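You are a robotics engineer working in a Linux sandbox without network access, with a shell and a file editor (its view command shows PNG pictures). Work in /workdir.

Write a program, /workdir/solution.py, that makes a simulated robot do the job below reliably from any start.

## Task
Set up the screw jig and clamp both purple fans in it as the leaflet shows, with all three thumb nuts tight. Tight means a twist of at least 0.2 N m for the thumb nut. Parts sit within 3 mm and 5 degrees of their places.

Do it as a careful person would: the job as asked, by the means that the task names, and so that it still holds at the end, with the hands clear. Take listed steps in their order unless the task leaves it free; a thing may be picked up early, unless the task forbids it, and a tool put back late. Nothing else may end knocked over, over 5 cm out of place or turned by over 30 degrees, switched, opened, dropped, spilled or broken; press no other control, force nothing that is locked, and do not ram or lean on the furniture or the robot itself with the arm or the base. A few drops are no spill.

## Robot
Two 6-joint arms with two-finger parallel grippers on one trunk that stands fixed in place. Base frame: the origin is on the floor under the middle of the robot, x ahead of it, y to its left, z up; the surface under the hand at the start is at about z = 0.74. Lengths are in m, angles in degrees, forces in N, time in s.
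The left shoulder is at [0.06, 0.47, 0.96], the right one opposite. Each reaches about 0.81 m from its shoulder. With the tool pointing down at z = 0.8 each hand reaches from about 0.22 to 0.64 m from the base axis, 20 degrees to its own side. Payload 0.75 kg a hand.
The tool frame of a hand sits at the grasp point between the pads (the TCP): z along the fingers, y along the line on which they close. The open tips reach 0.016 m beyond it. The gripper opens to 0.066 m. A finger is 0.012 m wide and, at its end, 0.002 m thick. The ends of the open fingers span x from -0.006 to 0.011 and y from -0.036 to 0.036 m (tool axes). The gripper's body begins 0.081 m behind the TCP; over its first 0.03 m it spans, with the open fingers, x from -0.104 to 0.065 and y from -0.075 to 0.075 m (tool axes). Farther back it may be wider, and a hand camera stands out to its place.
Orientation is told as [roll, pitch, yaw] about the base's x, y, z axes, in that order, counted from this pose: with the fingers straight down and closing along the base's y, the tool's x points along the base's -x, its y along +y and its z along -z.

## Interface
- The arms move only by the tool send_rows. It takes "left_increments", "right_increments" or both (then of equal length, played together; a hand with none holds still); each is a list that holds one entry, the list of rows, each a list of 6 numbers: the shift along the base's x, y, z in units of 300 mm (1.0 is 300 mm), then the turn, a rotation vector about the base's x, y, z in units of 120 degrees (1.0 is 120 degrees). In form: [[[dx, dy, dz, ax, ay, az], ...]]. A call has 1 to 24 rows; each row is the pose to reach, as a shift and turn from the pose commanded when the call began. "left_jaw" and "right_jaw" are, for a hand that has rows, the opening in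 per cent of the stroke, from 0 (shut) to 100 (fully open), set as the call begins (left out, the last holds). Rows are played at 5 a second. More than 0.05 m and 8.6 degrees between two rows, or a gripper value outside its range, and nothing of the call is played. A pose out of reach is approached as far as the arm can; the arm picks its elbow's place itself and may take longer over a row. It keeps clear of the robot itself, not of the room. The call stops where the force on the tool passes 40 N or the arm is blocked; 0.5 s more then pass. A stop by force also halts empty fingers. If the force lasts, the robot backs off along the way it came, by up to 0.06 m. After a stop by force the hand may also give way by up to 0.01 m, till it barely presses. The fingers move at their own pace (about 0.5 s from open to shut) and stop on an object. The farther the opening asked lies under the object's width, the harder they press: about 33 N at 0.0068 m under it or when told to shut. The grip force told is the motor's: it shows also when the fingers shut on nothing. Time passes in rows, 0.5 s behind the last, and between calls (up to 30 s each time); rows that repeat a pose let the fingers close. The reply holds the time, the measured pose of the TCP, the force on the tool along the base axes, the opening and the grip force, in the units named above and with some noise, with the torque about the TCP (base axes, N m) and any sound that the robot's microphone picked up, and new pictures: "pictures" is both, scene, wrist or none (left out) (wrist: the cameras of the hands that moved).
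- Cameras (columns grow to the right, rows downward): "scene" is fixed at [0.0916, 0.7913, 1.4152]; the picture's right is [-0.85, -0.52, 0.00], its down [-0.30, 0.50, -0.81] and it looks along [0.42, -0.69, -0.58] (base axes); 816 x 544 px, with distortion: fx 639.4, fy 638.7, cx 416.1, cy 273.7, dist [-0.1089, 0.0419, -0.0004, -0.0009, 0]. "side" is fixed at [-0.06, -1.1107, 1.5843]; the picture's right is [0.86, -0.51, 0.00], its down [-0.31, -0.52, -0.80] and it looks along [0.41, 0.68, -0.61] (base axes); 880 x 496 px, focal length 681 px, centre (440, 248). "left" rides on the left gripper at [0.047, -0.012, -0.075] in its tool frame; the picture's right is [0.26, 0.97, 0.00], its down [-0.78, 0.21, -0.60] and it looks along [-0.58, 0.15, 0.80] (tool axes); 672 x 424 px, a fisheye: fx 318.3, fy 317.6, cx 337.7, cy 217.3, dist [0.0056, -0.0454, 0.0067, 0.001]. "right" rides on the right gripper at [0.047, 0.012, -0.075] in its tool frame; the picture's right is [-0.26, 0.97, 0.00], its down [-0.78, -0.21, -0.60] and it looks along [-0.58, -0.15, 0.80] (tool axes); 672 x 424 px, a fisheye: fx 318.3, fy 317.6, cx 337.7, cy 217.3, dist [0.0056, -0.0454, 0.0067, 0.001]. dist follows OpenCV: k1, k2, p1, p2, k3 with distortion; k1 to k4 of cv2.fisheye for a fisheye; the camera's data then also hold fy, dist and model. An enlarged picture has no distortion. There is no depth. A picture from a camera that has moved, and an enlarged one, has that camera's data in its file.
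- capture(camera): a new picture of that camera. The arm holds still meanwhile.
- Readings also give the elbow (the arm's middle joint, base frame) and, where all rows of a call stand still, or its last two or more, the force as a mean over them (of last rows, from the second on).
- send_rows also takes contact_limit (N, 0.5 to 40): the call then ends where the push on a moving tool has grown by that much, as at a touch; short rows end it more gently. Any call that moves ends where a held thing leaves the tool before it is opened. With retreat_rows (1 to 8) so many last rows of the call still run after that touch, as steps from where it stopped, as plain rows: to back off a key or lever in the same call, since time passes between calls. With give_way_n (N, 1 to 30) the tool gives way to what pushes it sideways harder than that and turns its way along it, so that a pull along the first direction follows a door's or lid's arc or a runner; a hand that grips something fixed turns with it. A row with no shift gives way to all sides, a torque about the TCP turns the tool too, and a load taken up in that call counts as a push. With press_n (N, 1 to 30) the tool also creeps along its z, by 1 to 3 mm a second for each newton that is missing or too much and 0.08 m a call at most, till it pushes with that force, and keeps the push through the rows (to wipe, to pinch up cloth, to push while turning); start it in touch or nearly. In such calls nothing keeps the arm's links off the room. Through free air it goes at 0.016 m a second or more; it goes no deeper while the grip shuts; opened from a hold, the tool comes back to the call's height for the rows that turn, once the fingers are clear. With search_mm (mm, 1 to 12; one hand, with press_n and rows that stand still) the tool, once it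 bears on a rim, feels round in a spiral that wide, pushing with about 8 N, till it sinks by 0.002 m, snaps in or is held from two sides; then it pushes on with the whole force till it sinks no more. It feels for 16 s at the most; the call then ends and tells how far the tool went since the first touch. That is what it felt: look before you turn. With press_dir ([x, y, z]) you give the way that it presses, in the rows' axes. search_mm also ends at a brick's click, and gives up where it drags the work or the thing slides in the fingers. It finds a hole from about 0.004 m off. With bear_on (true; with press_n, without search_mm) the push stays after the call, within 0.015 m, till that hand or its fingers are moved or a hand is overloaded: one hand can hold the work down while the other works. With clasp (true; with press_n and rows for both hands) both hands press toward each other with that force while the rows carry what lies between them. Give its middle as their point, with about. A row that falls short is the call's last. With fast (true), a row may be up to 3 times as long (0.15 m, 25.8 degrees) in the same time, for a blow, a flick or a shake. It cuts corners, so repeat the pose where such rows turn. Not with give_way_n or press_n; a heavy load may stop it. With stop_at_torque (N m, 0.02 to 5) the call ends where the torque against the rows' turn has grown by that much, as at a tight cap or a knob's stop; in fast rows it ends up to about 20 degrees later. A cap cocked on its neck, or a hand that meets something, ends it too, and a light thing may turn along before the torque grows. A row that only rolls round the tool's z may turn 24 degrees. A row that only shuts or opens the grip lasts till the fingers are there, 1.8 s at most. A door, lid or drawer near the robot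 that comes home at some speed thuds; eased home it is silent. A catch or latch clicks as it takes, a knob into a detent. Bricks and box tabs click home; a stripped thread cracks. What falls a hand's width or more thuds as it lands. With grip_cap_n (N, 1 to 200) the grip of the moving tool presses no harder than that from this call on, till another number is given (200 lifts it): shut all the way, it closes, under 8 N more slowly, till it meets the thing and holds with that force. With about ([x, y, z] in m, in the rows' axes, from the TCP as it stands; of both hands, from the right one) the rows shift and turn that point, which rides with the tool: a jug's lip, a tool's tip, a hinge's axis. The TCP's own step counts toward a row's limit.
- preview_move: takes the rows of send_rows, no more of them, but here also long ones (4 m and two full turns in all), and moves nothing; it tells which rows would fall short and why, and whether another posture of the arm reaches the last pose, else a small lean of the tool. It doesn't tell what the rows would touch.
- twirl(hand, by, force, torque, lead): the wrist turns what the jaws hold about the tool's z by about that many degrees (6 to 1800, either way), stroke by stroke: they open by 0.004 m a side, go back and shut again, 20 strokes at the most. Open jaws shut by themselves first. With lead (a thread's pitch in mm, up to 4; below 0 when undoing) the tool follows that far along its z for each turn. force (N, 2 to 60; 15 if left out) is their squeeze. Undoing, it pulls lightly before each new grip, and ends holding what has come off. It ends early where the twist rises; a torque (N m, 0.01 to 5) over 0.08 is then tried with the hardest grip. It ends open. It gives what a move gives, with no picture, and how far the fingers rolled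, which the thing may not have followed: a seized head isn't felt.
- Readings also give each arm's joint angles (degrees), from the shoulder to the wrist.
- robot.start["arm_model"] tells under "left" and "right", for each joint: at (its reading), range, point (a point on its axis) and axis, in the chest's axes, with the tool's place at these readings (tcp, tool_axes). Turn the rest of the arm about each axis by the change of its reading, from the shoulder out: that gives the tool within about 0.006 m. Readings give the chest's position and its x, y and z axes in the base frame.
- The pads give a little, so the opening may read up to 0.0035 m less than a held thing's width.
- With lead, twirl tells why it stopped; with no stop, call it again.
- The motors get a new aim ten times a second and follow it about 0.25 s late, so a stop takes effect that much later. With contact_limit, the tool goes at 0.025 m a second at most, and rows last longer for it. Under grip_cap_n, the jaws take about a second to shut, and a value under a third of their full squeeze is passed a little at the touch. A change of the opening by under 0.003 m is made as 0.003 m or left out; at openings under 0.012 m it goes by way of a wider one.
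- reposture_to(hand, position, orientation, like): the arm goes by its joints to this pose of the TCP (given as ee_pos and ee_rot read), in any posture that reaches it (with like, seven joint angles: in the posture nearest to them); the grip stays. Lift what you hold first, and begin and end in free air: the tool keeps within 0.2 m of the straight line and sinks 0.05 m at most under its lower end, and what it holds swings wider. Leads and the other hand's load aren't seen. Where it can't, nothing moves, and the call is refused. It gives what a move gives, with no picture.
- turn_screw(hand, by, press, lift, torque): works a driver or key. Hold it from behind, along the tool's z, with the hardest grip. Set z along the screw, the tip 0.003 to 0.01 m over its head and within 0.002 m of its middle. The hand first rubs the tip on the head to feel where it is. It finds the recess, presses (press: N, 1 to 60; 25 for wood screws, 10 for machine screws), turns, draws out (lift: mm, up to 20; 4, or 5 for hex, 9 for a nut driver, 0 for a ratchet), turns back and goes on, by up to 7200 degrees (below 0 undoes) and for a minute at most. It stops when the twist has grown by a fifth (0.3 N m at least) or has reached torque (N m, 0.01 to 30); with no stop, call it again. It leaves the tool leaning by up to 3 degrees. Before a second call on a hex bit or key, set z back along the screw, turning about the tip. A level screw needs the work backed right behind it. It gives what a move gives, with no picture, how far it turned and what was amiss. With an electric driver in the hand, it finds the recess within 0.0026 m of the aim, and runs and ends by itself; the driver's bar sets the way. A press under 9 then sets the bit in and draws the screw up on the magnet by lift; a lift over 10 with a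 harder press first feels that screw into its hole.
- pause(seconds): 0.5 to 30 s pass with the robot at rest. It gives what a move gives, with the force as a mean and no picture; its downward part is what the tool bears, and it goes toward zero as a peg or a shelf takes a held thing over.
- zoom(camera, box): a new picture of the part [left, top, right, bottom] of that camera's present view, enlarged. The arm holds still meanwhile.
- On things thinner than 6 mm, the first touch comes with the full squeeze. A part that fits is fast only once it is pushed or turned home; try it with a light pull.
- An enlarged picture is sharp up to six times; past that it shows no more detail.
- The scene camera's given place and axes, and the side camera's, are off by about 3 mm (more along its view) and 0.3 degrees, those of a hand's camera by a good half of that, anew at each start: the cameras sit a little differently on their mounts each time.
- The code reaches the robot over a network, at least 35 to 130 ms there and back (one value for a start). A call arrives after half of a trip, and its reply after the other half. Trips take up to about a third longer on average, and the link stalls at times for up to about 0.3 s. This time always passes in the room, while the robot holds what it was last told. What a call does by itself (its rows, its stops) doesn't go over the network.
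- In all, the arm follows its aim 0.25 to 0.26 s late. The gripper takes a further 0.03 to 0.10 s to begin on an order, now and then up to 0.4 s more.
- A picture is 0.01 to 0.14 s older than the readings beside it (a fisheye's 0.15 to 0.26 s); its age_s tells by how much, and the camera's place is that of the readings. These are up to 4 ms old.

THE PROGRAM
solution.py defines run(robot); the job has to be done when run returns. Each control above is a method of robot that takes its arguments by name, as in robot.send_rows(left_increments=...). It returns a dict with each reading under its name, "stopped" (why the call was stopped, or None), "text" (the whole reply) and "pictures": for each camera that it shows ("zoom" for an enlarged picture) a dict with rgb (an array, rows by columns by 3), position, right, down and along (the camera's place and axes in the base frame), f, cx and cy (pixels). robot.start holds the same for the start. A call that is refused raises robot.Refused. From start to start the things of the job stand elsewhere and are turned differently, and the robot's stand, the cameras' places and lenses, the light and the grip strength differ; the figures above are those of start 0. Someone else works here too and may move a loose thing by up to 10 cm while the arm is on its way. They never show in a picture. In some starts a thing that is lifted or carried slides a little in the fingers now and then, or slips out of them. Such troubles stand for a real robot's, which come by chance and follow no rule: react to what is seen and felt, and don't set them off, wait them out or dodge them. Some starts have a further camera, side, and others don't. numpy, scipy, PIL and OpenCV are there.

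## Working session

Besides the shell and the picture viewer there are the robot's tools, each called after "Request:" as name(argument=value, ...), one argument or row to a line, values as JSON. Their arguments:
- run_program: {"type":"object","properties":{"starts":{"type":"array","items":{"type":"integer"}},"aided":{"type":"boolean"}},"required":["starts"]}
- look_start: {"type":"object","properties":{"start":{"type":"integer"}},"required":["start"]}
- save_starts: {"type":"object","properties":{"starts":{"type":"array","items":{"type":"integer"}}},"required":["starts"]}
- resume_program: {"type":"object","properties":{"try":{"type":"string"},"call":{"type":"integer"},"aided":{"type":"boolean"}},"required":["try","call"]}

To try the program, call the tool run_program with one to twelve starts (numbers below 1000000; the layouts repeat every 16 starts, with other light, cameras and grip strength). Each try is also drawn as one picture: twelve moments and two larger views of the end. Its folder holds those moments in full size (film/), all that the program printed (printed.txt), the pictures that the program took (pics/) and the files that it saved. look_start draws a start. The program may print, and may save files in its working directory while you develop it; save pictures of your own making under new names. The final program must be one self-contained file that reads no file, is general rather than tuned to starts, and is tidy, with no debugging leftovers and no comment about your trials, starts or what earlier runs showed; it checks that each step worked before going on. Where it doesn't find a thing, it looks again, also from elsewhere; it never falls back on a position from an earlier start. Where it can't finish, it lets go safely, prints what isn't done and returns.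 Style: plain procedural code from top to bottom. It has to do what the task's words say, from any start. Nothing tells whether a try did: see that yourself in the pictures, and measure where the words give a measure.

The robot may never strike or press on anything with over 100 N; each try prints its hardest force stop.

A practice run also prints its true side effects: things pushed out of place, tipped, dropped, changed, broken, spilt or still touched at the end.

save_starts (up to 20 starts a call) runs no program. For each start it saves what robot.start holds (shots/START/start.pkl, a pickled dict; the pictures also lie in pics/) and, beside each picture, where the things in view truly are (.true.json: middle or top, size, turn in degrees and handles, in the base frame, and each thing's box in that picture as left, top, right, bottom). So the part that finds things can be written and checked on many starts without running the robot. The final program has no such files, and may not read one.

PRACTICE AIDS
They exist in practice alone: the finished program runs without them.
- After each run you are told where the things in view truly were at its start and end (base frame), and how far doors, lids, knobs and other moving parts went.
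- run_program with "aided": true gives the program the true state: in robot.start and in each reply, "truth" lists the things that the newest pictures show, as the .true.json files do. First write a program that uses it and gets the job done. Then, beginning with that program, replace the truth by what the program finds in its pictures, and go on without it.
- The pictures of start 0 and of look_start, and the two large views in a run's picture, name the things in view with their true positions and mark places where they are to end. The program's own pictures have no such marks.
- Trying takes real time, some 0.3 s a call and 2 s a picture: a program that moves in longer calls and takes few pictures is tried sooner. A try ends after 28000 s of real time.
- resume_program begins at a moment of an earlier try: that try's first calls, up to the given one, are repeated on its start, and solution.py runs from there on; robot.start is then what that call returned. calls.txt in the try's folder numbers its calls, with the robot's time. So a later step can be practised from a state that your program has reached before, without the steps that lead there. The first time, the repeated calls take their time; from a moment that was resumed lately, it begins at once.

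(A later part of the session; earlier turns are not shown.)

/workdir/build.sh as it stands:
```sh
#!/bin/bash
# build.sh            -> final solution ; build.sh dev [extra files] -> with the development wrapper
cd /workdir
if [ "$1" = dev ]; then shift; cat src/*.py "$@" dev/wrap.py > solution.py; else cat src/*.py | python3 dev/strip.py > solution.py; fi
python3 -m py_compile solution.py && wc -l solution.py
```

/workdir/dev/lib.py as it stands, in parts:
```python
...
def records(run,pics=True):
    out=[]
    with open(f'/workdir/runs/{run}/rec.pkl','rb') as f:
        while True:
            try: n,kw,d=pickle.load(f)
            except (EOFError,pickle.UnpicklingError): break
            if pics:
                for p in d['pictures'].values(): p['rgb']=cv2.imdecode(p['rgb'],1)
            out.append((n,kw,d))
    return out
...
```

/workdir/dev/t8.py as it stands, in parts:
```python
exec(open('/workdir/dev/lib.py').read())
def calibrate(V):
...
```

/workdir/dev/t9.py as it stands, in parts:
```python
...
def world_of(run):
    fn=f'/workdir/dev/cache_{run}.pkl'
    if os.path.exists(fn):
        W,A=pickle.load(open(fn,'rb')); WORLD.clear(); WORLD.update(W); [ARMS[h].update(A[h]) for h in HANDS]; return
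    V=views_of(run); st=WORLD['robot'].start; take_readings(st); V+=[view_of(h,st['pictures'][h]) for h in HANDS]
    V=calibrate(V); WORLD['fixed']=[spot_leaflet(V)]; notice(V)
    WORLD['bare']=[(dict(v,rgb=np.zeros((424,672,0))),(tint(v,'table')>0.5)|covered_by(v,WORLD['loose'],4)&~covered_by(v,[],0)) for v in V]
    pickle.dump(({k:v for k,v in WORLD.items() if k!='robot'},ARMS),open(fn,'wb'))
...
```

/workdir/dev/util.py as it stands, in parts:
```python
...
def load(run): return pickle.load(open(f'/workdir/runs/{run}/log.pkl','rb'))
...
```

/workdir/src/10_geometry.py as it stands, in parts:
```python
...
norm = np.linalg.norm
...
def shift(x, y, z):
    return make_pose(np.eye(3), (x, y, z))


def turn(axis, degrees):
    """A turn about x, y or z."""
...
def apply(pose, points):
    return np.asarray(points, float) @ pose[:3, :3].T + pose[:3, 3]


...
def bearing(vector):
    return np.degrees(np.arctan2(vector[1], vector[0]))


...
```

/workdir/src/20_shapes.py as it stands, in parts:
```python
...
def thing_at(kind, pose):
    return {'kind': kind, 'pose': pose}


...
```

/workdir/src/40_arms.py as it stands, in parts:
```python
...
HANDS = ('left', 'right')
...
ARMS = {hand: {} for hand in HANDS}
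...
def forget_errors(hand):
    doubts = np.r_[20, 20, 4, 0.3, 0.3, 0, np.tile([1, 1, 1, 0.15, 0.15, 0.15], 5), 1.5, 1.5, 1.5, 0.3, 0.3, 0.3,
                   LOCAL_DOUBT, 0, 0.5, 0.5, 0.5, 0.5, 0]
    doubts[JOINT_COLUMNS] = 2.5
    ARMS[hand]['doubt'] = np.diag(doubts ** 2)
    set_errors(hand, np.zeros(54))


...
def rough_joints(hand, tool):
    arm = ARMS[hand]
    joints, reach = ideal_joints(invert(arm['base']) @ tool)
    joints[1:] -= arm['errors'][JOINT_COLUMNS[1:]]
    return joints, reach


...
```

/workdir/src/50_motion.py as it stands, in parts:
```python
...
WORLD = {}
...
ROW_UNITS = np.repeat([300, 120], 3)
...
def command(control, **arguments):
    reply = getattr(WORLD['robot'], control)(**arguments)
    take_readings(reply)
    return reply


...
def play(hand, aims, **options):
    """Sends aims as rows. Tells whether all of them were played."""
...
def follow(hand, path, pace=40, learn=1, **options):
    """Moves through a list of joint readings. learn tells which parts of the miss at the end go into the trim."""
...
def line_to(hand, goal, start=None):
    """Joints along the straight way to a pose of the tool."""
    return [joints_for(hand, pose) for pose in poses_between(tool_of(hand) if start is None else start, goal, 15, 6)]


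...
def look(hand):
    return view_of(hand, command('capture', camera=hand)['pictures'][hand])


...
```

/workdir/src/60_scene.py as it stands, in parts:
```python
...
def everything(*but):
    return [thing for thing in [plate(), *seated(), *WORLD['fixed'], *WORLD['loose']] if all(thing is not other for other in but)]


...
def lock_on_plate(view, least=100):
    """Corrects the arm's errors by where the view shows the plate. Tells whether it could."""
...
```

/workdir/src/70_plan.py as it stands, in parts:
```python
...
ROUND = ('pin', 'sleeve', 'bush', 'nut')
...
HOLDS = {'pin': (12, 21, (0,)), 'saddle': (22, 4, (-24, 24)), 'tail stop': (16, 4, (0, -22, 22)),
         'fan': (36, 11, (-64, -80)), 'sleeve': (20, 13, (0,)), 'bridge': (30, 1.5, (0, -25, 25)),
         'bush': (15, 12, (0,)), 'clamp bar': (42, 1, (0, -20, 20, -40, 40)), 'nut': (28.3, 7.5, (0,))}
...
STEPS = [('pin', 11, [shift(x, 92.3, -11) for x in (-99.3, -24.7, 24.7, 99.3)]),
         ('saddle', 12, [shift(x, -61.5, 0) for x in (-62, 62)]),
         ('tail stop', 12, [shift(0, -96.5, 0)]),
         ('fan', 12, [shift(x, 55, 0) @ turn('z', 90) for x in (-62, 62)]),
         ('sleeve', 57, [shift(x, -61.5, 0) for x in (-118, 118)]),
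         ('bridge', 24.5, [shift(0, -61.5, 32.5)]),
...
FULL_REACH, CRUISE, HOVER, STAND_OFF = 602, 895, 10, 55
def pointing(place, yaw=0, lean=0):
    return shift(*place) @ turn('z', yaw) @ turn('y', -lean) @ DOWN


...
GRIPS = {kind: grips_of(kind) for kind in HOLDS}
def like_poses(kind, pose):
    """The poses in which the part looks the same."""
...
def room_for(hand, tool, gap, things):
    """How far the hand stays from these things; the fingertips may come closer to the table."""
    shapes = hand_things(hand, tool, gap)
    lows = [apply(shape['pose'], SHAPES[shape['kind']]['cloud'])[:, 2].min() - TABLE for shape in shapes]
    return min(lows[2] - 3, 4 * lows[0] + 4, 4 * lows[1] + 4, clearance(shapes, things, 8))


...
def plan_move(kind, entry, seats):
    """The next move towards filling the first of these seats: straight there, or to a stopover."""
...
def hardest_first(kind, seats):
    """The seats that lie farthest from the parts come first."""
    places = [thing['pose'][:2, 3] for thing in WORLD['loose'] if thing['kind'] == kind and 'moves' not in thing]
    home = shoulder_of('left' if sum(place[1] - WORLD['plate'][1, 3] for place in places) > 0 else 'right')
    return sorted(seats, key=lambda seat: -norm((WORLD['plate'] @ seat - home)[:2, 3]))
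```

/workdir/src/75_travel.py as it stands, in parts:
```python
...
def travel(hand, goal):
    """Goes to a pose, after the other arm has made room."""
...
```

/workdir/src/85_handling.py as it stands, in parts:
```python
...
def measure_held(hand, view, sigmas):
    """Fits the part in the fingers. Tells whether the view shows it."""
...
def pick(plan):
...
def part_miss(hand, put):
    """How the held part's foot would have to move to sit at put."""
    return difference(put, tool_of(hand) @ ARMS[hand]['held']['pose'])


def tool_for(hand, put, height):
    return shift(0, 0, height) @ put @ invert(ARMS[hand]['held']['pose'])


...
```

```bash
cd /workdir && grep -v "noticed\|  way" runs/012_start0/log.txt | cut -c1-170 | sed -n '1,130p'
```

```text
[14 18]   lock left True 0.97 452 1.55 [ 1.7 -9.   1.1 -0.8  0.3 -0.1]
[14 18]   lock left True 0.97 297 1.06 [ 3.5  1.  -0.8 -0.4  0.4 -0. ]
[14 18]   lock left True 0.91 265 0.41 [ 0.1  1.  -0.7 -0.2 -0.  -0.1]
[14 18]   lock left False 0.95 60 0.42 [ 1.   0.4 -0.8 -0.2  0.  -0. ]
[14 18]   lock left False 0.98 58 0.83 [ 0.8  1.2 -0.4 -0.4  0.  -0. ]
[27 33]   lock right True 0.96 482 1.01 [ 2.4 -4.   1.6 -0.5  0.4 -0. ]
[27 33]   lock right True 0.98 297 0.77 [-0.2 -1.  -0.4  0.1  0.3  0.2]
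[27 33]   lock right True 0.96 292 0.62 [-1.1 -1.4 -0.9  0.2 -0.2  0. ]
[27 33]   lock right False 0.99 79 0.4 [ 0.2 -0.  -0.9  0.2  0.   0. ]
[27 33]   lock right False 0.98 58 0.48 [ 0.8 -0.2 -0.7  0.1  0.  -0. ]
[29 38]   lock right True 0.96 831 0.29 [ 0.3  0.3  0.1 -0.1  0.  -0.1]
[32 45]   lock right True 0.99 933 0.24 [ 0.1  0.4 -0.3 -0.1  0.  -0. ]
[35 53]   lock right True 0.93 941 0.57 [-0.3 -0.9 -0.3  0.  -0.1 -0.1]
[40 66]   lock left True 0.88 853 0.3 [ 0.5  0.4 -0.  -0.   0.1 -0.1]
[42 69]   lock left True 0.96 996 0.29 [-0.2 -0.1  0.1 -0.   0.2 -0.1]
[45 75]   lock left True 0.97 964 0.5 [ 0.2  0.8 -0.2 -0.2 -0.  -0. ]
[45 75] MARK pin
[45 75]   plan right 1.1 True [ -1.1   0.   38.6   0.  -30.    0. ] [295.4  27.4 739.8] [576.9 -81.9 747. ]
[51 106]   locate 0.96 86 0.92 1.0 [ 0.8 -0.3 -0.   0.  -0.1 -0. ]
[53 110]   settle [ 1.3  1.1  2.3 -0.6 -0.3 -0.3]
[54 111]   settle [-1.1  0.9  0.9 -0.1  0.   0.1]
[55 112]   settle [ 1.1 -0.1 -0.7  0.1  0.   0.1]
[56 113]   gripped 10.5 [-0.1 -2.2 -1.8 -0.4  0.3  0.1]
[58 115]   held 0.94 96 [ 0.5 -0.1  0.1  0.  -0.1 -0. ]
[60 119]   lock right True 0.95 569 0.83 [ 0.4  0.4  0.8 -0.   0.1 -0.1]
[60 119]   held 0.97 99 [-0.  -0.   0.2 -0.   0.2  0. ]
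[61 119]   lock right True 0.7 118 0.78 [-0.  -0.  -0.3 -0.  -0.1  0. ]
[61 119]   held 0.98 242 [-0.2  0.2 -0.1  0.  -0.2  0. ]
[61 119]   hover [  1.6   0.6 -19.    0.2   0.   -0.1]
[62 121]   near [ -1.6  -0.8 -17.9   0.    0.4   0.3]
[63 123]   push [ -4.7  -2.3 -11.1  -0.5   1.1  -0.3] [ 0.3 -1.2  6.4]
[64 125]   push [ -3.5  -1.  -10.8  -0.9   1.4  -0.1] [7.1 5.4 8.6]
[65 126]   push [ -2.4  -0.7 -11.   -0.8   1.4   0.2] [ 0.5 -0.6  8.1]
[66 128]   push [ 0.5  0.  -9.7 -0.5  1.1 -0.4] [ 0.  -1.3  1.6]
[67 129]   push [ 0.2  0.3 -9.5 -0.5  0.8 -0. ] [-1.7 -3.9  0.8]
[68 130]   push [ 0.2  0.1 -9.5 -0.3  1.  -0.2] [ 0.5 -1.1  2. ]
[70 148]   search [ 0.6  0.9  1.4 -2.1  2.1 -0.4] clock: 148.4
left_ee_pos: [0.297, 0.4774, 1.0217]
left_ee_rot: [-4.7, 15.2, -0.5]
left_ft_force: [1.7, 0.7, -1.2]
left_mean force: [1.46, 0.12, -0.3]
left_wrist_torque: [-0.01, -0.02, -0.03]
left_grip_width: 0.066
left_gripper_force: 0.0
left_joint angles: [-4.6, -12.2, 0.0, 112.1, 3.4, 95.7, -4.6]

[71 149]   down [ 0.8  1.1  1.6  0.1 -0.2 -0.1] [-4.8 -1.7  7.2]
[75 153] MARK pin
[75 153]   plan right 3.2 True [ -2.5   0.   38.2   0.  -40.    0. ] [320.4  80.5 740.6] [571.8  -7.5 747. ]
[78 158]   locate 0.96 89 0.97 1.0 [-0.3 -0.9 -1.   0.  -0.   0. ]
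[80 162]   settle [1.6 6.9 9.9 2.  0.2 0.4]
[81 164]   settle [ 0.6  0.1  3.2  0.8 -0.1  0.2]
[82 165]   settle [ 0.5  0.8  3.2  0.7 -0.3 -0. ]
[83 166]   settle [ 0.4  0.9  3.   0.6 -0.3  0. ]
[84 167]   settle [ 2.3  2.6  4.   0.8 -0.3  0. ]
[85 168]   settle [-0.6 -0.   1.4  0.5  0.2 -0.2]
[86 169]   gripped 10.5 [-1.4  0.3  1.4  0.5  0.1  0.2]
[88 170]   held 0.98 97 [-1.1 -0.  -0.8 -0.  -0.9  0. ]
[91 177]   lock right True 0.99 631 0.98 [-0.1  0.2 -0.1 -0.1  0.2 -0.1]
[91 177]   held 0.99 101 [ 0.  -0.1  0.2  0.1  0.4 -0. ]
[92 177]   lock right True 0.69 154 1.67 [ 0.3  0.9  0.1 -0.2  0.  -0. ]
[92 177]   held 0.98 242 [-0.2  0.2 -0.2  0.  -0.  -0. ]
[92 177]   hover [  2.9   5.3 -19.3   1.   -1.6   0.3]
[93 180]   near [  1.5  -0.9 -13.7   0.2  -0.5  -0.2]
[94 182]   push [ -0.6  -0.8 -10.6   0.1  -0.2  -0.2] [-11.2  -8.9   7.9]
[95 183]   push [ -0.8  -0.9 -10.7   0.   -0.1  -0.2] [-5.  -5.5  8.3]
[96 184]   push [ -1.5  -1.6 -10.7  -0.3   0.1   0.4] [-1.1 -2.4 11. ]
[97 185]   push [ -1.5  -1.6 -10.6  -0.4   0.5   0. ] [2.9 0.9 9.2]
[98 187]   push [ -1.3  -1.5 -10.4  -0.7   0.6   0.1] [1.5 1.7 8.2]
[99 188]   push [ -1.1  -0.8 -10.4  -0.6   0.7   0.2] [ 0.3 -0.3  5.2]
[101 194] STOPPED send_rows stopped in row 2 (right hand): it sank and bears again, or is held from two sides; the commanded pose is now the measured one
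[101 194]   search [-1.1 -0.9  1.5 -1.3  1.3 -0.3] clock: 194.0
left_ee_pos: [0.2968, 0.4774, 1.0229]
left_ee_rot: [-4.7, 15.0, -0.4]
left_ft_force: [1.0, 0.2, -0.2]
left_mean force: [0.45, 0.09, -0.16]
left_wrist_torque: [0.0, 0.02, -0.01]
left_grip_width: 0.066
left_gripper_force: 0.0
left_joint angles: [-4.6, -12.4, 0.0, 112.1, 3.4, 95.7, -4.6]
l
[102 195]   down [-0.6 -0.8 -2.1 -0.2  0.3 -0.3] [-12.1  -8.8   1.1]
[106 199] MARK pin
[106 199]   plan left 3.31 True [ -2.5   0.   38.2   0.  -40.    0. ] [499.5 480.3 740. ] [568.5  41.8 747. ]
[110 209]   locate 0.93 89 0.97 1.0 [ 0.6 -1.  -0.3  0.1 -0.   0. ]
[112 212]   settle [-0.4  2.4 -0.2 -0.5  0.8  0.5]
[113 214]   settle [ 1.7 -1.7  0.1 -0.1  0.1 -0.1]
[114 215]   gripped 10.5 [ 1.3 -1.8  0.6 -0.2  0.1 -0.1]
[116 216]   held 0.97 109 [ 0.6  0.1 -1.2 -0.3 -0.3  0.3]
[119 225]   lock left True 0.92 614 0.92 [-0.1 -0.7 -0.4  0.1  0.3  0.1]
[119 225]   held 0.98 104 [-0.   0.1  0.3  0.   0.2 -0. ]
[120 225]   lock left True 0.74 236 1.59 [ 0.4  0.3  0.7  0.  -0.1  0.1]
[120 225]   held 0.98 237 [-0.   0.2 -0.1  0.   0.3 -0. ]
[120 225]   hover [  0.5  -2.3 -21.3  -0.   -0.7   0.1]
[121 228]   near [  0.2  -0.  -15.3   0.5  -0.2   0.1]
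[122 230]   push [-0.2  0.4 -6.1  0.3  0.1  0.1] [-8.   5.8  4. ]
[123 231]   down [ 0.  -0.   0.7  0.2  0.   0.2] [-8.2  5.3  3.7]
[127 235] MARK pin
[127 235]   plan left 1.07 True [ -1.1   0.   38.6   0.  -30.    0. ] [546.6 453.6 740.1] [563.4 116.2 747. ]
[130 241]   locate 0.88 83 0.97 1.0 [-0.5  0.6  0.2 -0.1 -0.1  0. ]
[132 245]   settle [ 2.9  1.2  0.4 -0.1  0.2 -0.3]
[133 246]   settle [-0.2  0.4  0.2 -0.   0.1 -0.2]
[134 248]   settle [0.7 0.2 0.3 0.1 0.  0.1]
[135 249]   gripped 10.5 [0.5 0.1 0.2 0.2 0.1 0.1]
[137 250]   held 0.92 86 [-0.9 -0.   0.8 -0.  -0.2  0. ]
[139 255]   lock left True 0.94 491 1.35 [ 0.3  0.1  0.1 -0.1  0.3 -0.1]
[139 255]   held 0.95 91 [-0.2  0.1  0.6  0.   0.4 -0. ]
[140 255]   lock left False 0.58 107 1.68 [ 1.   0.1 -0.3 -0.1  0.1 -0. ]
[140 255]   held 0.98 238 [-0.1  0.2 -0.2 -0.  -0.  -0. ]
[140 255]   hover [ -0.5  -0.5 -20.5  -0.   -0.8   0. ]
[141 258]   near [ -0.3  -0.4 -15.3  -0.1  -0.1   0.2]
[142 260]   push [-0.3  0.2 -5.1  0.2  0.1 -0.2] [ 0.2 -0.3  2.9]
[143 261]   down [-0.4  0.1  1.   0.2  0.5  0.2] [-5.9  2.7  8.5]
[147 264] MARK saddle
[147 264]   plan right 3.08 True [-25.1   0.   21.6   0.  -30.    0. ] [ 363.9 -493.   739. ] [412.5  68.6 758. ]
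[152 276]   locate 0.95 158 0.96 1.0 [-0.2 -0.1  0.2  0.1  0.  -0.1]
[154 281]   settle [-1.6  1.8 -6.7 -0.6 -0.3 -0.1]
[155 282]   settle [-0.8  0.3 -2.3 -0.4 -0.1 -0.3]
[156 283]   settle [ 0.6 -0.5  0.4  0.  -0.   0. ]
[157 284]   gripped 21.3 [ 1.1 -1.2  0.5 -0.2  0.   0. ]
[159 285]   held 0.99 192 [ 0.9  0.2 -1.3 -0.4  0.1 -0.5]
[162 294]   lock right True 0.86 441 0.7 [-0.4 -0.3 -0.2  0.1 -0.1  0. ]
[162 294]   held 0.99 192 [-0.1 -0.1  0.3 -0.  -0.1  0. ]
[163 294]   lock right True 0.68 187 2.94 [-0.4 -0.3  0.1  0.6 -0.1  0.3]
[163 294]   held 0.92 419 [-0.   0.2 -0.4  0.   0.  -0.1]
[163 294]   hover [  0.9  -1.9 -20.5   0.1   0.4   0.4]
[164 297]   near [  0.2  -0.  -15.3  -0.3  -0.1   0.1]
[165 299]   push [-0.1 -0.  -6.8 -0.1  0.1 -0.1] [-6.1 -5.   1.6]
[166 300]   down [-0.5 -0.6  0.4 -0.1  0.1  0.1] [-6.9 -9.2  6.6]
[170 305] MARK saddle
```

```bash
cd /workdir && grep -v "noticed\|  way\|^left\|^right" runs/012_start0/log.txt | cut -c1-150 | sed -n '114,170p'; python3 - <<'EOF'
exec(open('/workdir/dev/lib.py').read())
R=records('012_start0')
t=R[70][2]['text']; print(R[70][2]['stopped']); print(t[t.find('chest axes'):][:700])
ims=[]
for i in (61,69,100,140):
    n,kw,d=R[i] if R[i][2]['pictures'] else R[i-1]
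    p=list(d['pictures'].values())[0]; ims.append(cv2.resize(p['rgb'],None,fx=500/p['rgb'].shape[0],fy=500/p['rgb'].shape[0]))
ims=[ims[0],ims[1],ims[3],ims[2]]
cv2.imwrite('v/a.png',np.vstack([np.hstack(ims[:2]),np.hstack(ims[2:])])[:,:,::-1])
EOF
```

```text
[170 305] MARK saddle
[170 305]   plan right 1.33 True [-20.6   0.   19.5   0.    0.    0. ] [ 302.3 -114.3  739.7] [420.9 -55.1 758. ]
[173 310]   locate 0.99 219 0.98 1.0 [ 0.6 -0.5 -0.2 -0.  -0.1 -0.1]
[175 313]   settle [-1.2 -1.2 -3.1  0.1  0.9 -0.1]
[176 314]   settle [-0.3 -0.2  0.4  0.2  0.4 -0.1]
[177 316]   settle [ 0.3  0.   0.1 -0.   0.4 -0.1]
[178 317]   gripped 21.3 [ 0.5  0.1  0.5 -0.2  0.2 -0.1]
[180 318]   held 0.96 244 [-0.9 -0.1 -0.8  0.1  0.1  0.2]
[182 322]   lock right True 0.98 562 0.86 [-0.4 -0.5 -0.8  0.1 -0.1 -0. ]
[182 322]   held 0.97 247 [-0.2  0.   0.2  0.  -0.1 -0.1]
[183 322]   lock right True 0.74 109 2.44 [-0.2  0.2  0.9  0.2  0.   0.2]
[183 322]   held 0.82 476 [-0.2  0.2 -0.1 -0.1 -0.  -0.1]
[183 322]   hover [  2.8   0.7 -20.1  -0.5  -1.9  -0.1]
[184 325]   near [ -0.1  -0.3 -16.4  -0.8  -0.5  -0.2]
[185 327]   push [ 0.3  0.1 -8.6 -0.4 -0.3  0.2] [-2.9 -1.6  3.2]
[186 328]   push [-0.4 -0.6 -5.6 -0.1 -0.3  0. ] [-2.4 -1.9  2.5]
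[187 329]   down [-0.5 -0.7  0.1 -0.5 -0.  -0. ] [-4.9 -3.9  7.7]
[191 333] MARK tail stop
[191 333]   plan right 1.79 True [  2.    0.   20.7   0.  -10.    0. ] [ 452.3 -298.   740.2] [381.8   4.4 758. ]
[195 341]   locate 0.17 28 0.75 0.52 [39.8 73.   2.1 -0.2 -0.1  8.4]
[195 341] MARK tail stop
[195 341]   plan right 1.79 True [  2.    0.   20.7   0.  -10.    0. ] [ 452.3 -298.   740.2] [381.8   4.4 758. ]
[198 345]   locate 0.18 29 0.77 0.53 [43.9 74.4  1.5 -0.2 -0.   8.5]
[198 345] MARK tail stop
[198 345]   plan right 1.79 True [  2.    0.   20.7   0.  -10.    0. ] [ 452.3 -298.   740.2] [381.8   4.4 758. ]
[201 350]   refit tail stop [ 452.3 -298.   750. ] [ 454.4 -298.5  750.2] 0.0 0.74
[201 350] MARK tail stop
[201 350] Traceback (most recent call last):
  File "solution.py", line 1490, in run
    try: _run(rec)
         ~~~~^^^^^
  File "solution.py", line 1452, in run
    assemble()
    ~~~~~~~~^^
  File "solution.py", line 1440, in assemble
    raise RuntimeError('no plan for ' + kind)
RuntimeError: no plan for tail stop

[201 350] real 522.23 cpu 48.23
None
chest axes: [[1.0, 0.0, 0.0], [0.0, 1.0, -0.0002], [0.0, 0.0002, 1.0]]
```

View /workdir/v/a.png

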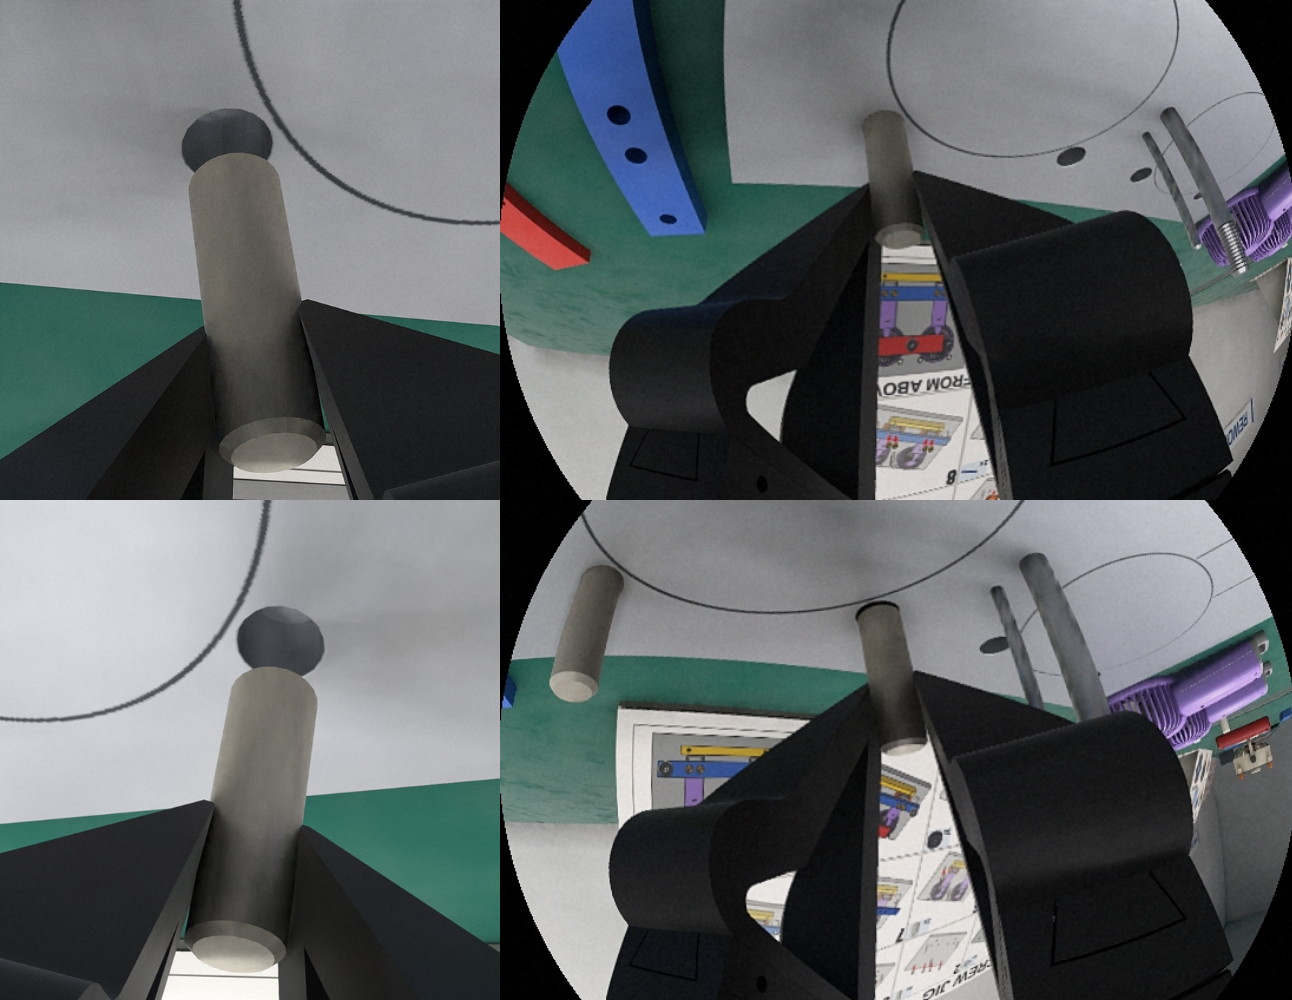

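```bash
cd /workdir && cat > dev/t10.py <<'EOF'
exec(open('/workdir/dev/t9.py').read().split("if __name__")[0])
say=lambda *a:None
world_of('011_start4')
for h in HANDS: forget_errors(h)
for k in range(16):
    tr=json.load(open(f'shots/{k}/pics/000_scene.true.json'))['things']
    p=[t for t in tr if 'plate' in t['name']][0]
    if k==0: print(p)
    P=shift(p['middle'][0]*1000,p['middle'][1]*1000,758)@turn('z',[v for kk,v in p.items() if 'turn' in kk or 'yaw' in kk][0])
    out=[]
    for kind,entry,seats in STEPS:
        o=[]
        for s in seats:
            b={}
            for h in HANDS:
                b[h]=min((rough_joints(h,shift(0,0,entry+8)@l@g)[1] for g,c in GRIPS[kind] for l in like_poses(kind,P@s)[::(3 if kind in ROUND else 1)]))
            if min(b.values())>545 or (kind=='fan' and b['left']>570): o.append('L%d/R%d'%(b['left'],b['right']))
        if o: out.append(kind+' '+' '.join(o))
    print(k,P[:2,3].round(),bearing(P[:3,0]).round(),out)
EOF
python3 dev/t10.py
```

```text
Traceback (most recent call last):
  File "/workdir/dev/t10.py", line 1, in <module>
    exec(open('/workdir/dev/t9.py').read().split("if __name__")[0])
    ~~~~^^^^^^^^^^^^^^^^^^^^^^^^^^^^^^^^^^^^^^^^^^^^^^^^^^^^^^^^^^^
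  File "<string>", line 1
    exec(open('/workdir/dev/t8.py').read().split("
                                                 ^
SyntaxError: unterminated string literal (detected at line 1)
```

```bash
cd /workdir && sed -i '1s/.*/exec(open("\/workdir\/dev\/t9.py").read().split("\\nif __name__")[0])/' dev/t10.py && python3 dev/t10.py
```

```text
{'name': 'jig plate', 'centre': [0.495, 0.0, 0.781], 'size': [0.29, 0.25, 0.083], 'yaw': -90.0, 'tilt': 0, 'foot_top_z': [0.74, 0.823], 'box': [344, 228, 552, 368]}Traceback (most recent call last):
  File "/workdir/dev/t10.py", line 9, in <module>
    P=shift(p['middle'][0]*1000,p['middle'][1]*1000,758)@turn('z',[v for kk,v in p.items() if 'turn' in kk or 'yaw' in kk][0])
            ~^^^^^^^^^^
KeyError: 'middle'
```

```bash
cd /workdir && sed -i "s/'middle'\]/'centre']/g; /if k==0: print/d" dev/t10.py && python3 dev/t10.py
```

```text
0 [495.   0.] -90.0 ['fan L582/R472', 'clamp bar L550/R550']
1 [495.  50.] -90.0 []
2 [495.   0.] -90.0 ['fan L582/R472', 'clamp bar L550/R550']
3 [560. -54.] -90.0 ['pin L556/R609 L599/R565', 'fan L551/R565 L659/R465', 'clamp bar L633/R589']
4 [528.   7.] -5.0 ['fan L624/R581']
5 [445. 150.] -90.0 []
6 [545. -50.] -90.0 ['pin L585/R555', 'fan L648/R458', 'clamp bar L618/R576']
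7 [445.  50.] -90.0 []
8 [482. -92.] 14.0 ['fan L586/R568']
9 [495.  50.] -90.0 []
10 [395.   0.] -90.0 []
11 [469.  69.] -179.0 []
12 [445.  50.] -90.0 []
13 [495. 100.] -90.0 []
14 [545.  50.] -90.0 ['pin L555/R585', 'clamp bar L576/R618']
15 [495. -50.] -90.0 ['fan L628/R430']
```

```bash
cd /workdir && cat > dev/t11.py <<'EOF'
exec(open("/workdir/dev/t9.py").read().split("\nif __name__")[0])
say=lambda *a:None
world_of('011_start4')
for h in HANDS: forget_errors(h)
def case(k,kind,si,h,xs,leans):
    tr=json.load(open(f'shots/{k}/pics/000_scene.true.json'))['things']
    p=[t for t in tr if 'plate' in t['name']][0]
    WORLD['plate']=P=shift(p['centre'][0]*1000,p['centre'][1]*1000,758)@turn('z',p['yaw'])
    WORLD['seated']=[]; WORLD['loose']=[]; WORLD['fixed']=[]
    for kk,entry,seats in STEPS:
        if kk==kind: break
        WORLD['seated']+=[thing_at(kk,s) for s in seats]
    HOLDS[kind]=HOLDS[kind][:2]+((0,),); print('layout',k,kind,h)
    for x in xs:
        o=[]
        for lean in leans:
            grip = pointing((x, 0, 0), 0, lean) @ shift(-3.4, 0, -8)
            grip=shift(0,0,HOLDS[kind][1]-apply(grip, [(-1.5, 0, 15.5), (8.35, 0, 15.5)])[:, 2].min())@grip
            r,tool=min(((rough_joints(h,l@grip)[1],l@grip) for l in like_poses(kind,P@seats[si])),key=lambda a:a[0])
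            o.append('%d:%d/%d/%.0f'%(lean,r,rough_joints(h,shift(0,0,entry+10)@tool)[1],room_for(h,tool,HOLDS[kind][0]+10,everything())))
        print('  x',x,' '.join(o))
L=(0,20,30,40,45,50,55,60)
case(4,'fan',1,'right',(-64,-80,-100),L)
case(8,'fan',1,'right',(-64,-80,-100),L)
case(3,'clamp bar',0,'right',(0,-20,-40,-60),L)
case(6,'clamp bar',0,'right',(0,-20,-40,-60),L)
case(4,'clamp bar',0,'right',(0,-40),L)
case(3,'pin',1,'left',(0,),L);case(3,'pin',2,'right',(0,),L)
case(3,'nut',2,'right',(0,),L)
EOF
python3 dev/t11.py
```

```text
layout 4 fan right
  x -64 0:705/706/8 20:655/656/8 30:633/634/3 40:615/614/3 45:607/606/3 50:601/599/3 55:595/594/2 60:592/589/-2
  x -80 0:694/695/8 20:644/645/4 30:623/623/3 40:605/605/3 45:598/597/3 50:591/590/3 55:586/585/3 60:583/580/3
  x -100 0:680/681/-1 20:632/632/-1 30:611/611/-1 40:593/593/-1 45:586/586/-1 50:580/579/-2 55:576/574/-2 60:572/570/-2
layout 8 fan right
  x -64 0:620/621/8 20:593/594/8 30:583/584/3 40:576/576/3 45:574/573/3 50:573/571/3 55:572/570/2 60:573/570/-2
  x -80 0:613/614/8 20:588/589/4 30:579/580/3 40:573/573/3 45:571/570/3 50:570/569/3 55:570/568/3 60:571/568/3
  x -100 0:605/607/-1 20:583/584/-1 30:575/575/-1 40:570/569/-1 45:568/567/-1 50:568/566/-2 55:568/566/-2 60:569/566/-2
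layout 3 clamp bar right
  x 0 0:693/697/8 20:656/659/8 30:638/641/8 40:623/625/8 45:617/618/8 50:612/612/8 55:608/607/8 60:605/603/2
  x -20 0:686/689/8 20:646/649/8 30:629/631/8 40:615/616/8 45:609/610/8 50:604/604/8 55:600/599/8 60:597/596/8
  x -40 0:674/678/3 20:636/639/3 30:620/622/3 40:606/608/3 45:601/602/4 50:596/596/4 55:593/592/4 60:590/589/4
  x -60 0:663/667/2 20:627/630/2 30:611/614/2 40:598/600/3 45:593/594/3 50:589/589/3 55:586/585/3 60:584/582/3
layout 6 clamp bar right
  x 0 0:684/687/8 20:646/649/8 30:627/630/8 40:612/614/8 45:606/606/8 50:600/600/8 55:596/595/8 60:593/591/2
  x -20 0:676/679/8 20:635/638/8 30:618/620/8 40:603/604/8 45:597/598/8 50:592/592/8 55:588/587/8 60:585/583/8
  x -40 0:664/668/3 20:625/628/3 30:608/611/3 40:594/596/3 45:589/589/4 50:584/584/4 55:580/579/4 60:578/576/4
  x -60 0:653/656/2 20:615/618/2 30:599/602/2 40:586/588/3 45:581/582/3 50:577/577/3 55:573/572/3 60:571/569/3
layout 4 clamp bar right
  x 0 0:711/715/8 20:674/677/8 30:657/659/8 40:642/643/8 45:635/636/8 50:630/630/8 55:626/625/8 60:623/621/2
  x -40 0:692/696/3 20:654/657/3 30:638/640/3 40:624/626/3 45:619/620/4 50:614/614/4 55:611/610/4 60:608/607/4
layout 3 pin left
  x 0 0:771/772/3 20:707/707/4 30:674/674/5 40:644/644/5 45:631/630/6 50:620/618/7 55:610/608/8 60:602/599/4
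layout 3 pin right
  x 0 0:706/707/1 20:642/642/0 30:609/609/0 40:579/579/0 45:566/565/1 50:555/553/1 55:545/543/1 60:537/534/3
layout 3 nut right
  x 0 0:693/696/8 20:629/632/7 30:595/597/7 40:564/565/8 45:550/551/7 50:537/538/7 55:526/526/8 60:517/516/7
```

```bash
cd /workdir && python3 - <<'EOF'
exec(open('/workdir/dev/lib.py').read())
R=records('012_start0',False)
for i in (70,101):
    t=R[i][2]['text']; print([l[:400] for l in t.split('\n') if not l.startswith(('left','right','chest','clock'))]); print([k for k in R[i][2] if not k.startswith(('left','right','chest','clock'))])
h='right'; P=None
# commanded change vs measured change
for i in list(range(62,76))+list(range(98,107)):
    n,kw,d=R[i]
    if n=='send_rows' and h+'_increments' in kw: print(i,(np.array(kw[h+'_increments'][0][-1])*ROW_UNITS)[:3].round(1),(np.array(d[h+'_ee_pos'])*1000).round(1),d[h+'_ft_force'])
EOF
```

```text
['the right tool went since the first touch: [-0.0012, -0.0019, -0.0009]']
['stopped', 'text', 'the right tool went since the first touch', 'truth', 'pictures']
['the right tool went since the first touch: [-0.0005, -0.0006, -0.0114]', 'stopped in row 2 (right hand): it sank and bears again, or is held from two sides; the commanded pose is now the measured one']
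['stopped', 'text', 'the right tool went since the first touch', 'stopped in row 2 (right hand)', 'truth', 'pictures']
62 [ 3.7  2.3 -0.5] [ 592.3 -106.4  801.5] [-5.1, -4.6, 1.9]
63 [ -3.5  -2.3 -16. ] [ 594.9 -105.6  794.8] [0.3, -1.2, 6.4]
64 [-3.9 -1.7 -0.5] [ 593.3 -107.2  794.6] [7.1, 5.4, 8.6]
65 [-1.   4.   3.9] [ 592.2 -107.3  794.7] [0.5, -0.6, 8.1]
66 [-1.2  0.1 -0. ] [ 589.7 -107.7  793.4] [0.0, -1.3, 1.6]
67 [ 0.9  0.4 -0. ] [ 589.9 -107.9  793.4] [-1.7, -3.9, 0.8]
68 [ 0.5  0.6 -0. ] [ 589.8 -107.7  793.3] [0.5, -1.1, 2.0]
70 [ 0.  0. -0.] [ 589.  -109.9  782.1] [14.0, 11.4, 6.3]
71 [4.6 4.1 1.6] [ 589.9 -108.3  782.3] [-4.8, -1.7, 7.2]
73 [0. 0. 0.] [ 588.2 -110.6  774.6] [0.2, 0.2, 6.9]
74 [-24.1 -14.8  63.7] [ 561.2 -131.6  813.7] [6.7, 4.1, -2.2]
98 [-1.8 -1.3 -0.6] [592.6 -32.7 792.4] [1.5, 1.7, 8.2]
99 [1.6 0.8 4.2] [592.2 -33.  792.2] [0.3, -0.3, 5.2]
101 [ 0. -0.  0.] [591.9 -33.7 780.6] [-1.1, -1.3, 6.4]
102 [1.9 1.6 1.8] [591.9 -32.9 784.2] [-12.1, -8.8, 1.1]
104 [-0. -0.  0.] [593.8 -33.3 785.7] [-4.8, -3.5, 2.0]
105 [-20.  -25.9  74. ] [573.7 -55.9 841. ] [5.6, 4.2, -2.9]
```

```bash
cd /workdir && cat > dev/x4.py <<'EOF'
def dither(hand, depth, radius, rows=16):
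    arm=ARMS[hand]; base=shift(0,0,-depth)@arm['aim']
    angles=np.arange(1,rows+1)*2*np.pi/8
    aims=[shift(*(radius*min(1,(i+1)/3,(rows-i)/3)*np.array([np.cos(a),np.sin(a)])),0)@base for i,a in enumerate(angles)]
    play(hand,aims+[base])
def assemble():
    kind,entry,seats=STEPS[0]
    plan=plan_move(kind,entry,hardest_first(kind,seats)); pick(plan)
    hand,put=plan['hand'],plan['put']
    travel(hand, tool_for(hand, put, entry + HOVER))
    r=command('preview_move',**{hand+'_increments':[[[0,0,0,0,0,0]]]}); say(r['text'][:600])
    r=command('preview_move',**{hand+'_increments':[[[1,0,0,0,0,0]]]}); say(r['text'][:900])
    rng=np.random.default_rng(1)
    for trial in range(12):
        follow(hand,line_to(hand,tool_for(hand,put,entry+HOVER+12)),10); follow(hand,line_to(hand,tool_for(hand,put,entry+HOVER)),5)
        view = look(hand); lock_on_plate(view); measure_held(hand, view, (1.5, 0.3, 1.5, 0.5, 2, 0.5))
        a=rng.uniform(0,6.28); off=shift(*(trial%3)*np.array([np.cos(a),np.sin(a)]),0)@put
        follow(hand, line_to(hand, tool_for(hand, off, entry + 4)), 5); trim=ARMS[hand]['trim'].copy()
        follow(hand, line_to(hand, tool_for(hand, off, entry - 5)), 3, 0)
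        say('T',trial,'off',trial%3,'touch',part_miss(hand,put),ARMS[hand]['force'])
        for k,(d,rad) in enumerate([(3,2),(3,3),(0,4),(0,5)]):
            m=part_miss(hand,put)
            if -m[2]<entry-4: break
            ARMS[hand]['aim0']=ARMS[hand]['aim']
            play(hand,[shift(*0.7*m[:2],0)@ARMS[hand]['aim']]) if norm(m[:2])>0.8 else None
            dither(hand,d,rad)
            say('T    dither',rad,part_miss(hand,put),ARMS[hand]['force'])
EOF
./build.sh dev dev/x4.py
```

```text
1519 solution.py
```

Request:
resume_program(
  try="012_start0",
  call=45,
)

```text
start 0: the program ran to its end; ended at 268 s after 109 calls; force stops 0; side effects: jg pin is still touched; picture: runs/013_start0/film.png
truly, at the start (base frame, m): jig plate middle [0.495, 0.0, 0.781], turned -90.0 degrees; locating pin middle [0.548, 0.468, 0.76], turned 149.0 degrees; guide bush middle [0.34, 0.17, 0.75], turned 151.0 degrees; locating pin middle [0.314, 0.029, 0.76], turned -155.0 degrees; guide bush middle [0.425, 0.279, 0.75], turned 39.0 degrees; locating pin middle [0.593, 0.438, 0.76], turned 56.0 degrees; guide bush middle [0.302, 0.292, 0.75], turned 91.0 degrees; locating pin middle [0.342, 0.08, 0.76], turned -16.0 degrees; guide bush middle [0.422, 0.181, 0.75], turned -6.0 degrees; handle saddle middle [0.311, -0.113, 0.749], turned 21.0 degrees; purple hand fan middle [0.56, 0.241, 0.761], turned -91.0 degrees; spacer sleeve middle [0.39, -0.437, 0.756], turned -13.0 degrees; handle saddle middle [0.347, -0.495, 0.749], turned 120.0 degrees; purple hand fan middle [0.55, 0.36, 0.761], turned -90.0 degrees; spacer sleeve middle [0.546, -0.443, 0.756], turned 153.0 degrees; tail stop middle [0.449, -0.306, 0.75], turned -5.0 degrees
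truly, at the end (base frame, m): jig plate middle [0.495, 0.0, 0.781], turned -90.0 degrees; locating pin middle [0.548, 0.468, 0.76], turned 149.0 degrees; guide bush middle [0.34, 0.17, 0.75], turned 151.0 degrees; locating pin middle [0.587, -0.1, 0.768], turned 174.0 degrees; guide bush middle [0.425, 0.279, 0.75], turned 39.0 degrees; locating pin middle [0.593, 0.438, 0.76], turned 56.0 degrees; guide bush middle [0.302, 0.292, 0.75], turned 91.0 degrees; locating pin middle [0.342, 0.08, 0.76], turned -16.0 degrees; guide bush middle [0.422, 0.181, 0.75], turned -6.0 degrees; handle saddle middle [0.311, -0.113, 0.749], turned 21.0 degrees; purple hand fan middle [0.56, 0.241, 0.761], turned -91.0 degrees; spacer sleeve middle [0.39, -0.437, 0.756], turned -13.0 degrees; handle saddle middle [0.347, -0.495, 0.749], turned 120.0 degrees; purple hand fan middle [0.55, 0.36, 0.761], turned -90.0 degrees; spacer sleeve middle [0.546, -0.443, 0.756], turned 153.0 degrees; tail stop middle [0.449, -0.306, 0.75], turned -5.0 degrees
```

```bash
cd /workdir && grep -v "noticed\|  way\|^left\|^right\|lock\|held\|settle" runs/013_start0/log.txt | cut -c1-330
```

```text
[45 75] RESUMED /workdir/runs/012_start0/snap_0045.pkl
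[51 90]   locate 0.92 81 0.96 1.0 [ 0.6 -0.9  0.2  0.  -0.1 -0. ]
[57 99]   gripped 10.5 [ 1.3 -1.4 -1.3 -0.1 -0.3 -0.1]
[61 105] every row is in reach
[62 105] right hand would fall short: row 1 (row 1: joint 2 at its end (1 is at the shoulder); short by 0.234 m and 0.0 degrees; no clear posture reaches the last pose from here)
[67 111] T 0 off 0 touch [ -2.   -1.6 -10.9  -0.3   0.5  -0.1] [-4.7 -1.9  3.1]
[69 116] T    dither 2 [ -4.2  -3.  -10.8  -1.1   1.1   0.1] [-5.7 -2.9  6. ]
[71 121] T    dither 3 [ -3.2  -1.6 -10.7  -1.4   1.5  -0. ] [0.1 0.5 5.8]
[73 126] T    dither 4 [ 2.4  1.8 -0.5 -0.9  0.7  0. ] [ 2.8  3.5 -0.4]
[78 133] T 1 off 1 touch [ -1.2  -1.8 -10.4  -0.4   0.5  -0. ] [1.1 0.6 6.9]
[80 138] T    dither 2 [ -1.4  -1.8 -10.4  -0.7   0.9  -0. ] [-6.7 -4.   5.6]
[82 143] T    dither 3 [ 1.5  1.5  1.  -0.2  0.3 -0.1] [4.3 2.2 2.4]
[87 150] T 2 off 2 touch [-1.4 -1.6 -9.6  0.1  0.1 -0. ] [ 2.2  2.7 11.3]
[89 155] T    dither 2 [-0.7 -0.7 -3.4  0.2  0.3 -0.2] [-1.8 -1.4  1.5]
[94 161] T 3 off 0 touch [ 0.2  0.4 -4.3  0.1 -0.2 -0. ] [2.1 1.9 0.8]
[99 168] T 4 off 1 touch [ -1.8  -1.4 -10.2  -0.2   0.2   0.2] [-0.1 -0.4  9.5]
[101 173] T    dither 2 [-1.7 -1.1 -9.7 -0.6  0.7  0.4] [-3.  -2.6  9. ]
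[103 178] T    dither 3 [ 0.6  0.6  1.1 -0.3  0.4  0.4] [2.4 0.8 1.1]
[108 184] T 5 off 2 touch [  0.9  -3.8 -11.   -0.1   0.2  -0.1] [-7.2 -5.1  3.7]
[110 189] T    dither 2 [ -1.8  -5.1 -11.   -0.7   0.7  -0.4] [-5.9 -4.3  3.8]
[112 194] T    dither 3 [ -1.2  -2.2 -10.8  -0.9   0.9  -0.5] [-6.8 -3.9  5.1]
[114 199] T    dither 4 [ 1.6  1.4 -0.3 -0.6  0.5 -0.6] [4.9 4.3 0.7]
[119 206] T 6 off 0 touch [-0.   0.6 -6.9 -0.1 -0.2  0.1] [-0.6 -0.9  2.1]
[124 212] T 7 off 1 touch [-0.5 -0.6 -9.5 -0.2  0.2  0.4] [-4.5 -4.9  3.1]
[125 217] T    dither 2 [-2.5 -2.  -9.4 -0.7  0.9  0.5] [-9.4 -7.3  3.5]
[127 222] T    dither 3 [ 0.  -0.3 -1.  -0.1  0.5  0.1] [ 1.6 -0.6  0.8]
[132 228] T 8 off 2 touch [  1.5  -0.5 -10.8  -0.3   0.2   0.2] [-8.7 -5.2  4.3]
[134 233] T    dither 2 [-0.4  0.2 -1.6 -0.1  0.1  0.2] [-2.3 -1.6  0.5]
[139 240] T 9 off 0 touch [ -0.9   0.7 -10.2   0.2   0.   -0. ] [-5.  -3.7  4.2]
[141 245] T    dither 2 [ 0.1  0.2 -0.5  0.2  0.  -0. ] [-0.6 -0.7  0.4]
[146 252] T 10 off 1 touch [-0.   0.5 -8.9 -0.3  0.   0.1] [-0.5 -1.   2.7]
[147 256] T    dither 2 [ 0.1  0.5 -1.5 -0.1 -0.1  0. ] [-9.9 -7.  -0.2]
[152 263] T 11 off 2 touch [  0.7  -0.4 -10.2   0.    0.1  -0. ] [-5.  -5.3  4.9]
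[154 268] T    dither 2 [ 0.2  0.8 -0.2 -0.   0.2  0.1] [2.9 1.1 0.9]
[154 268] real 241.91 cpu 7.35
```

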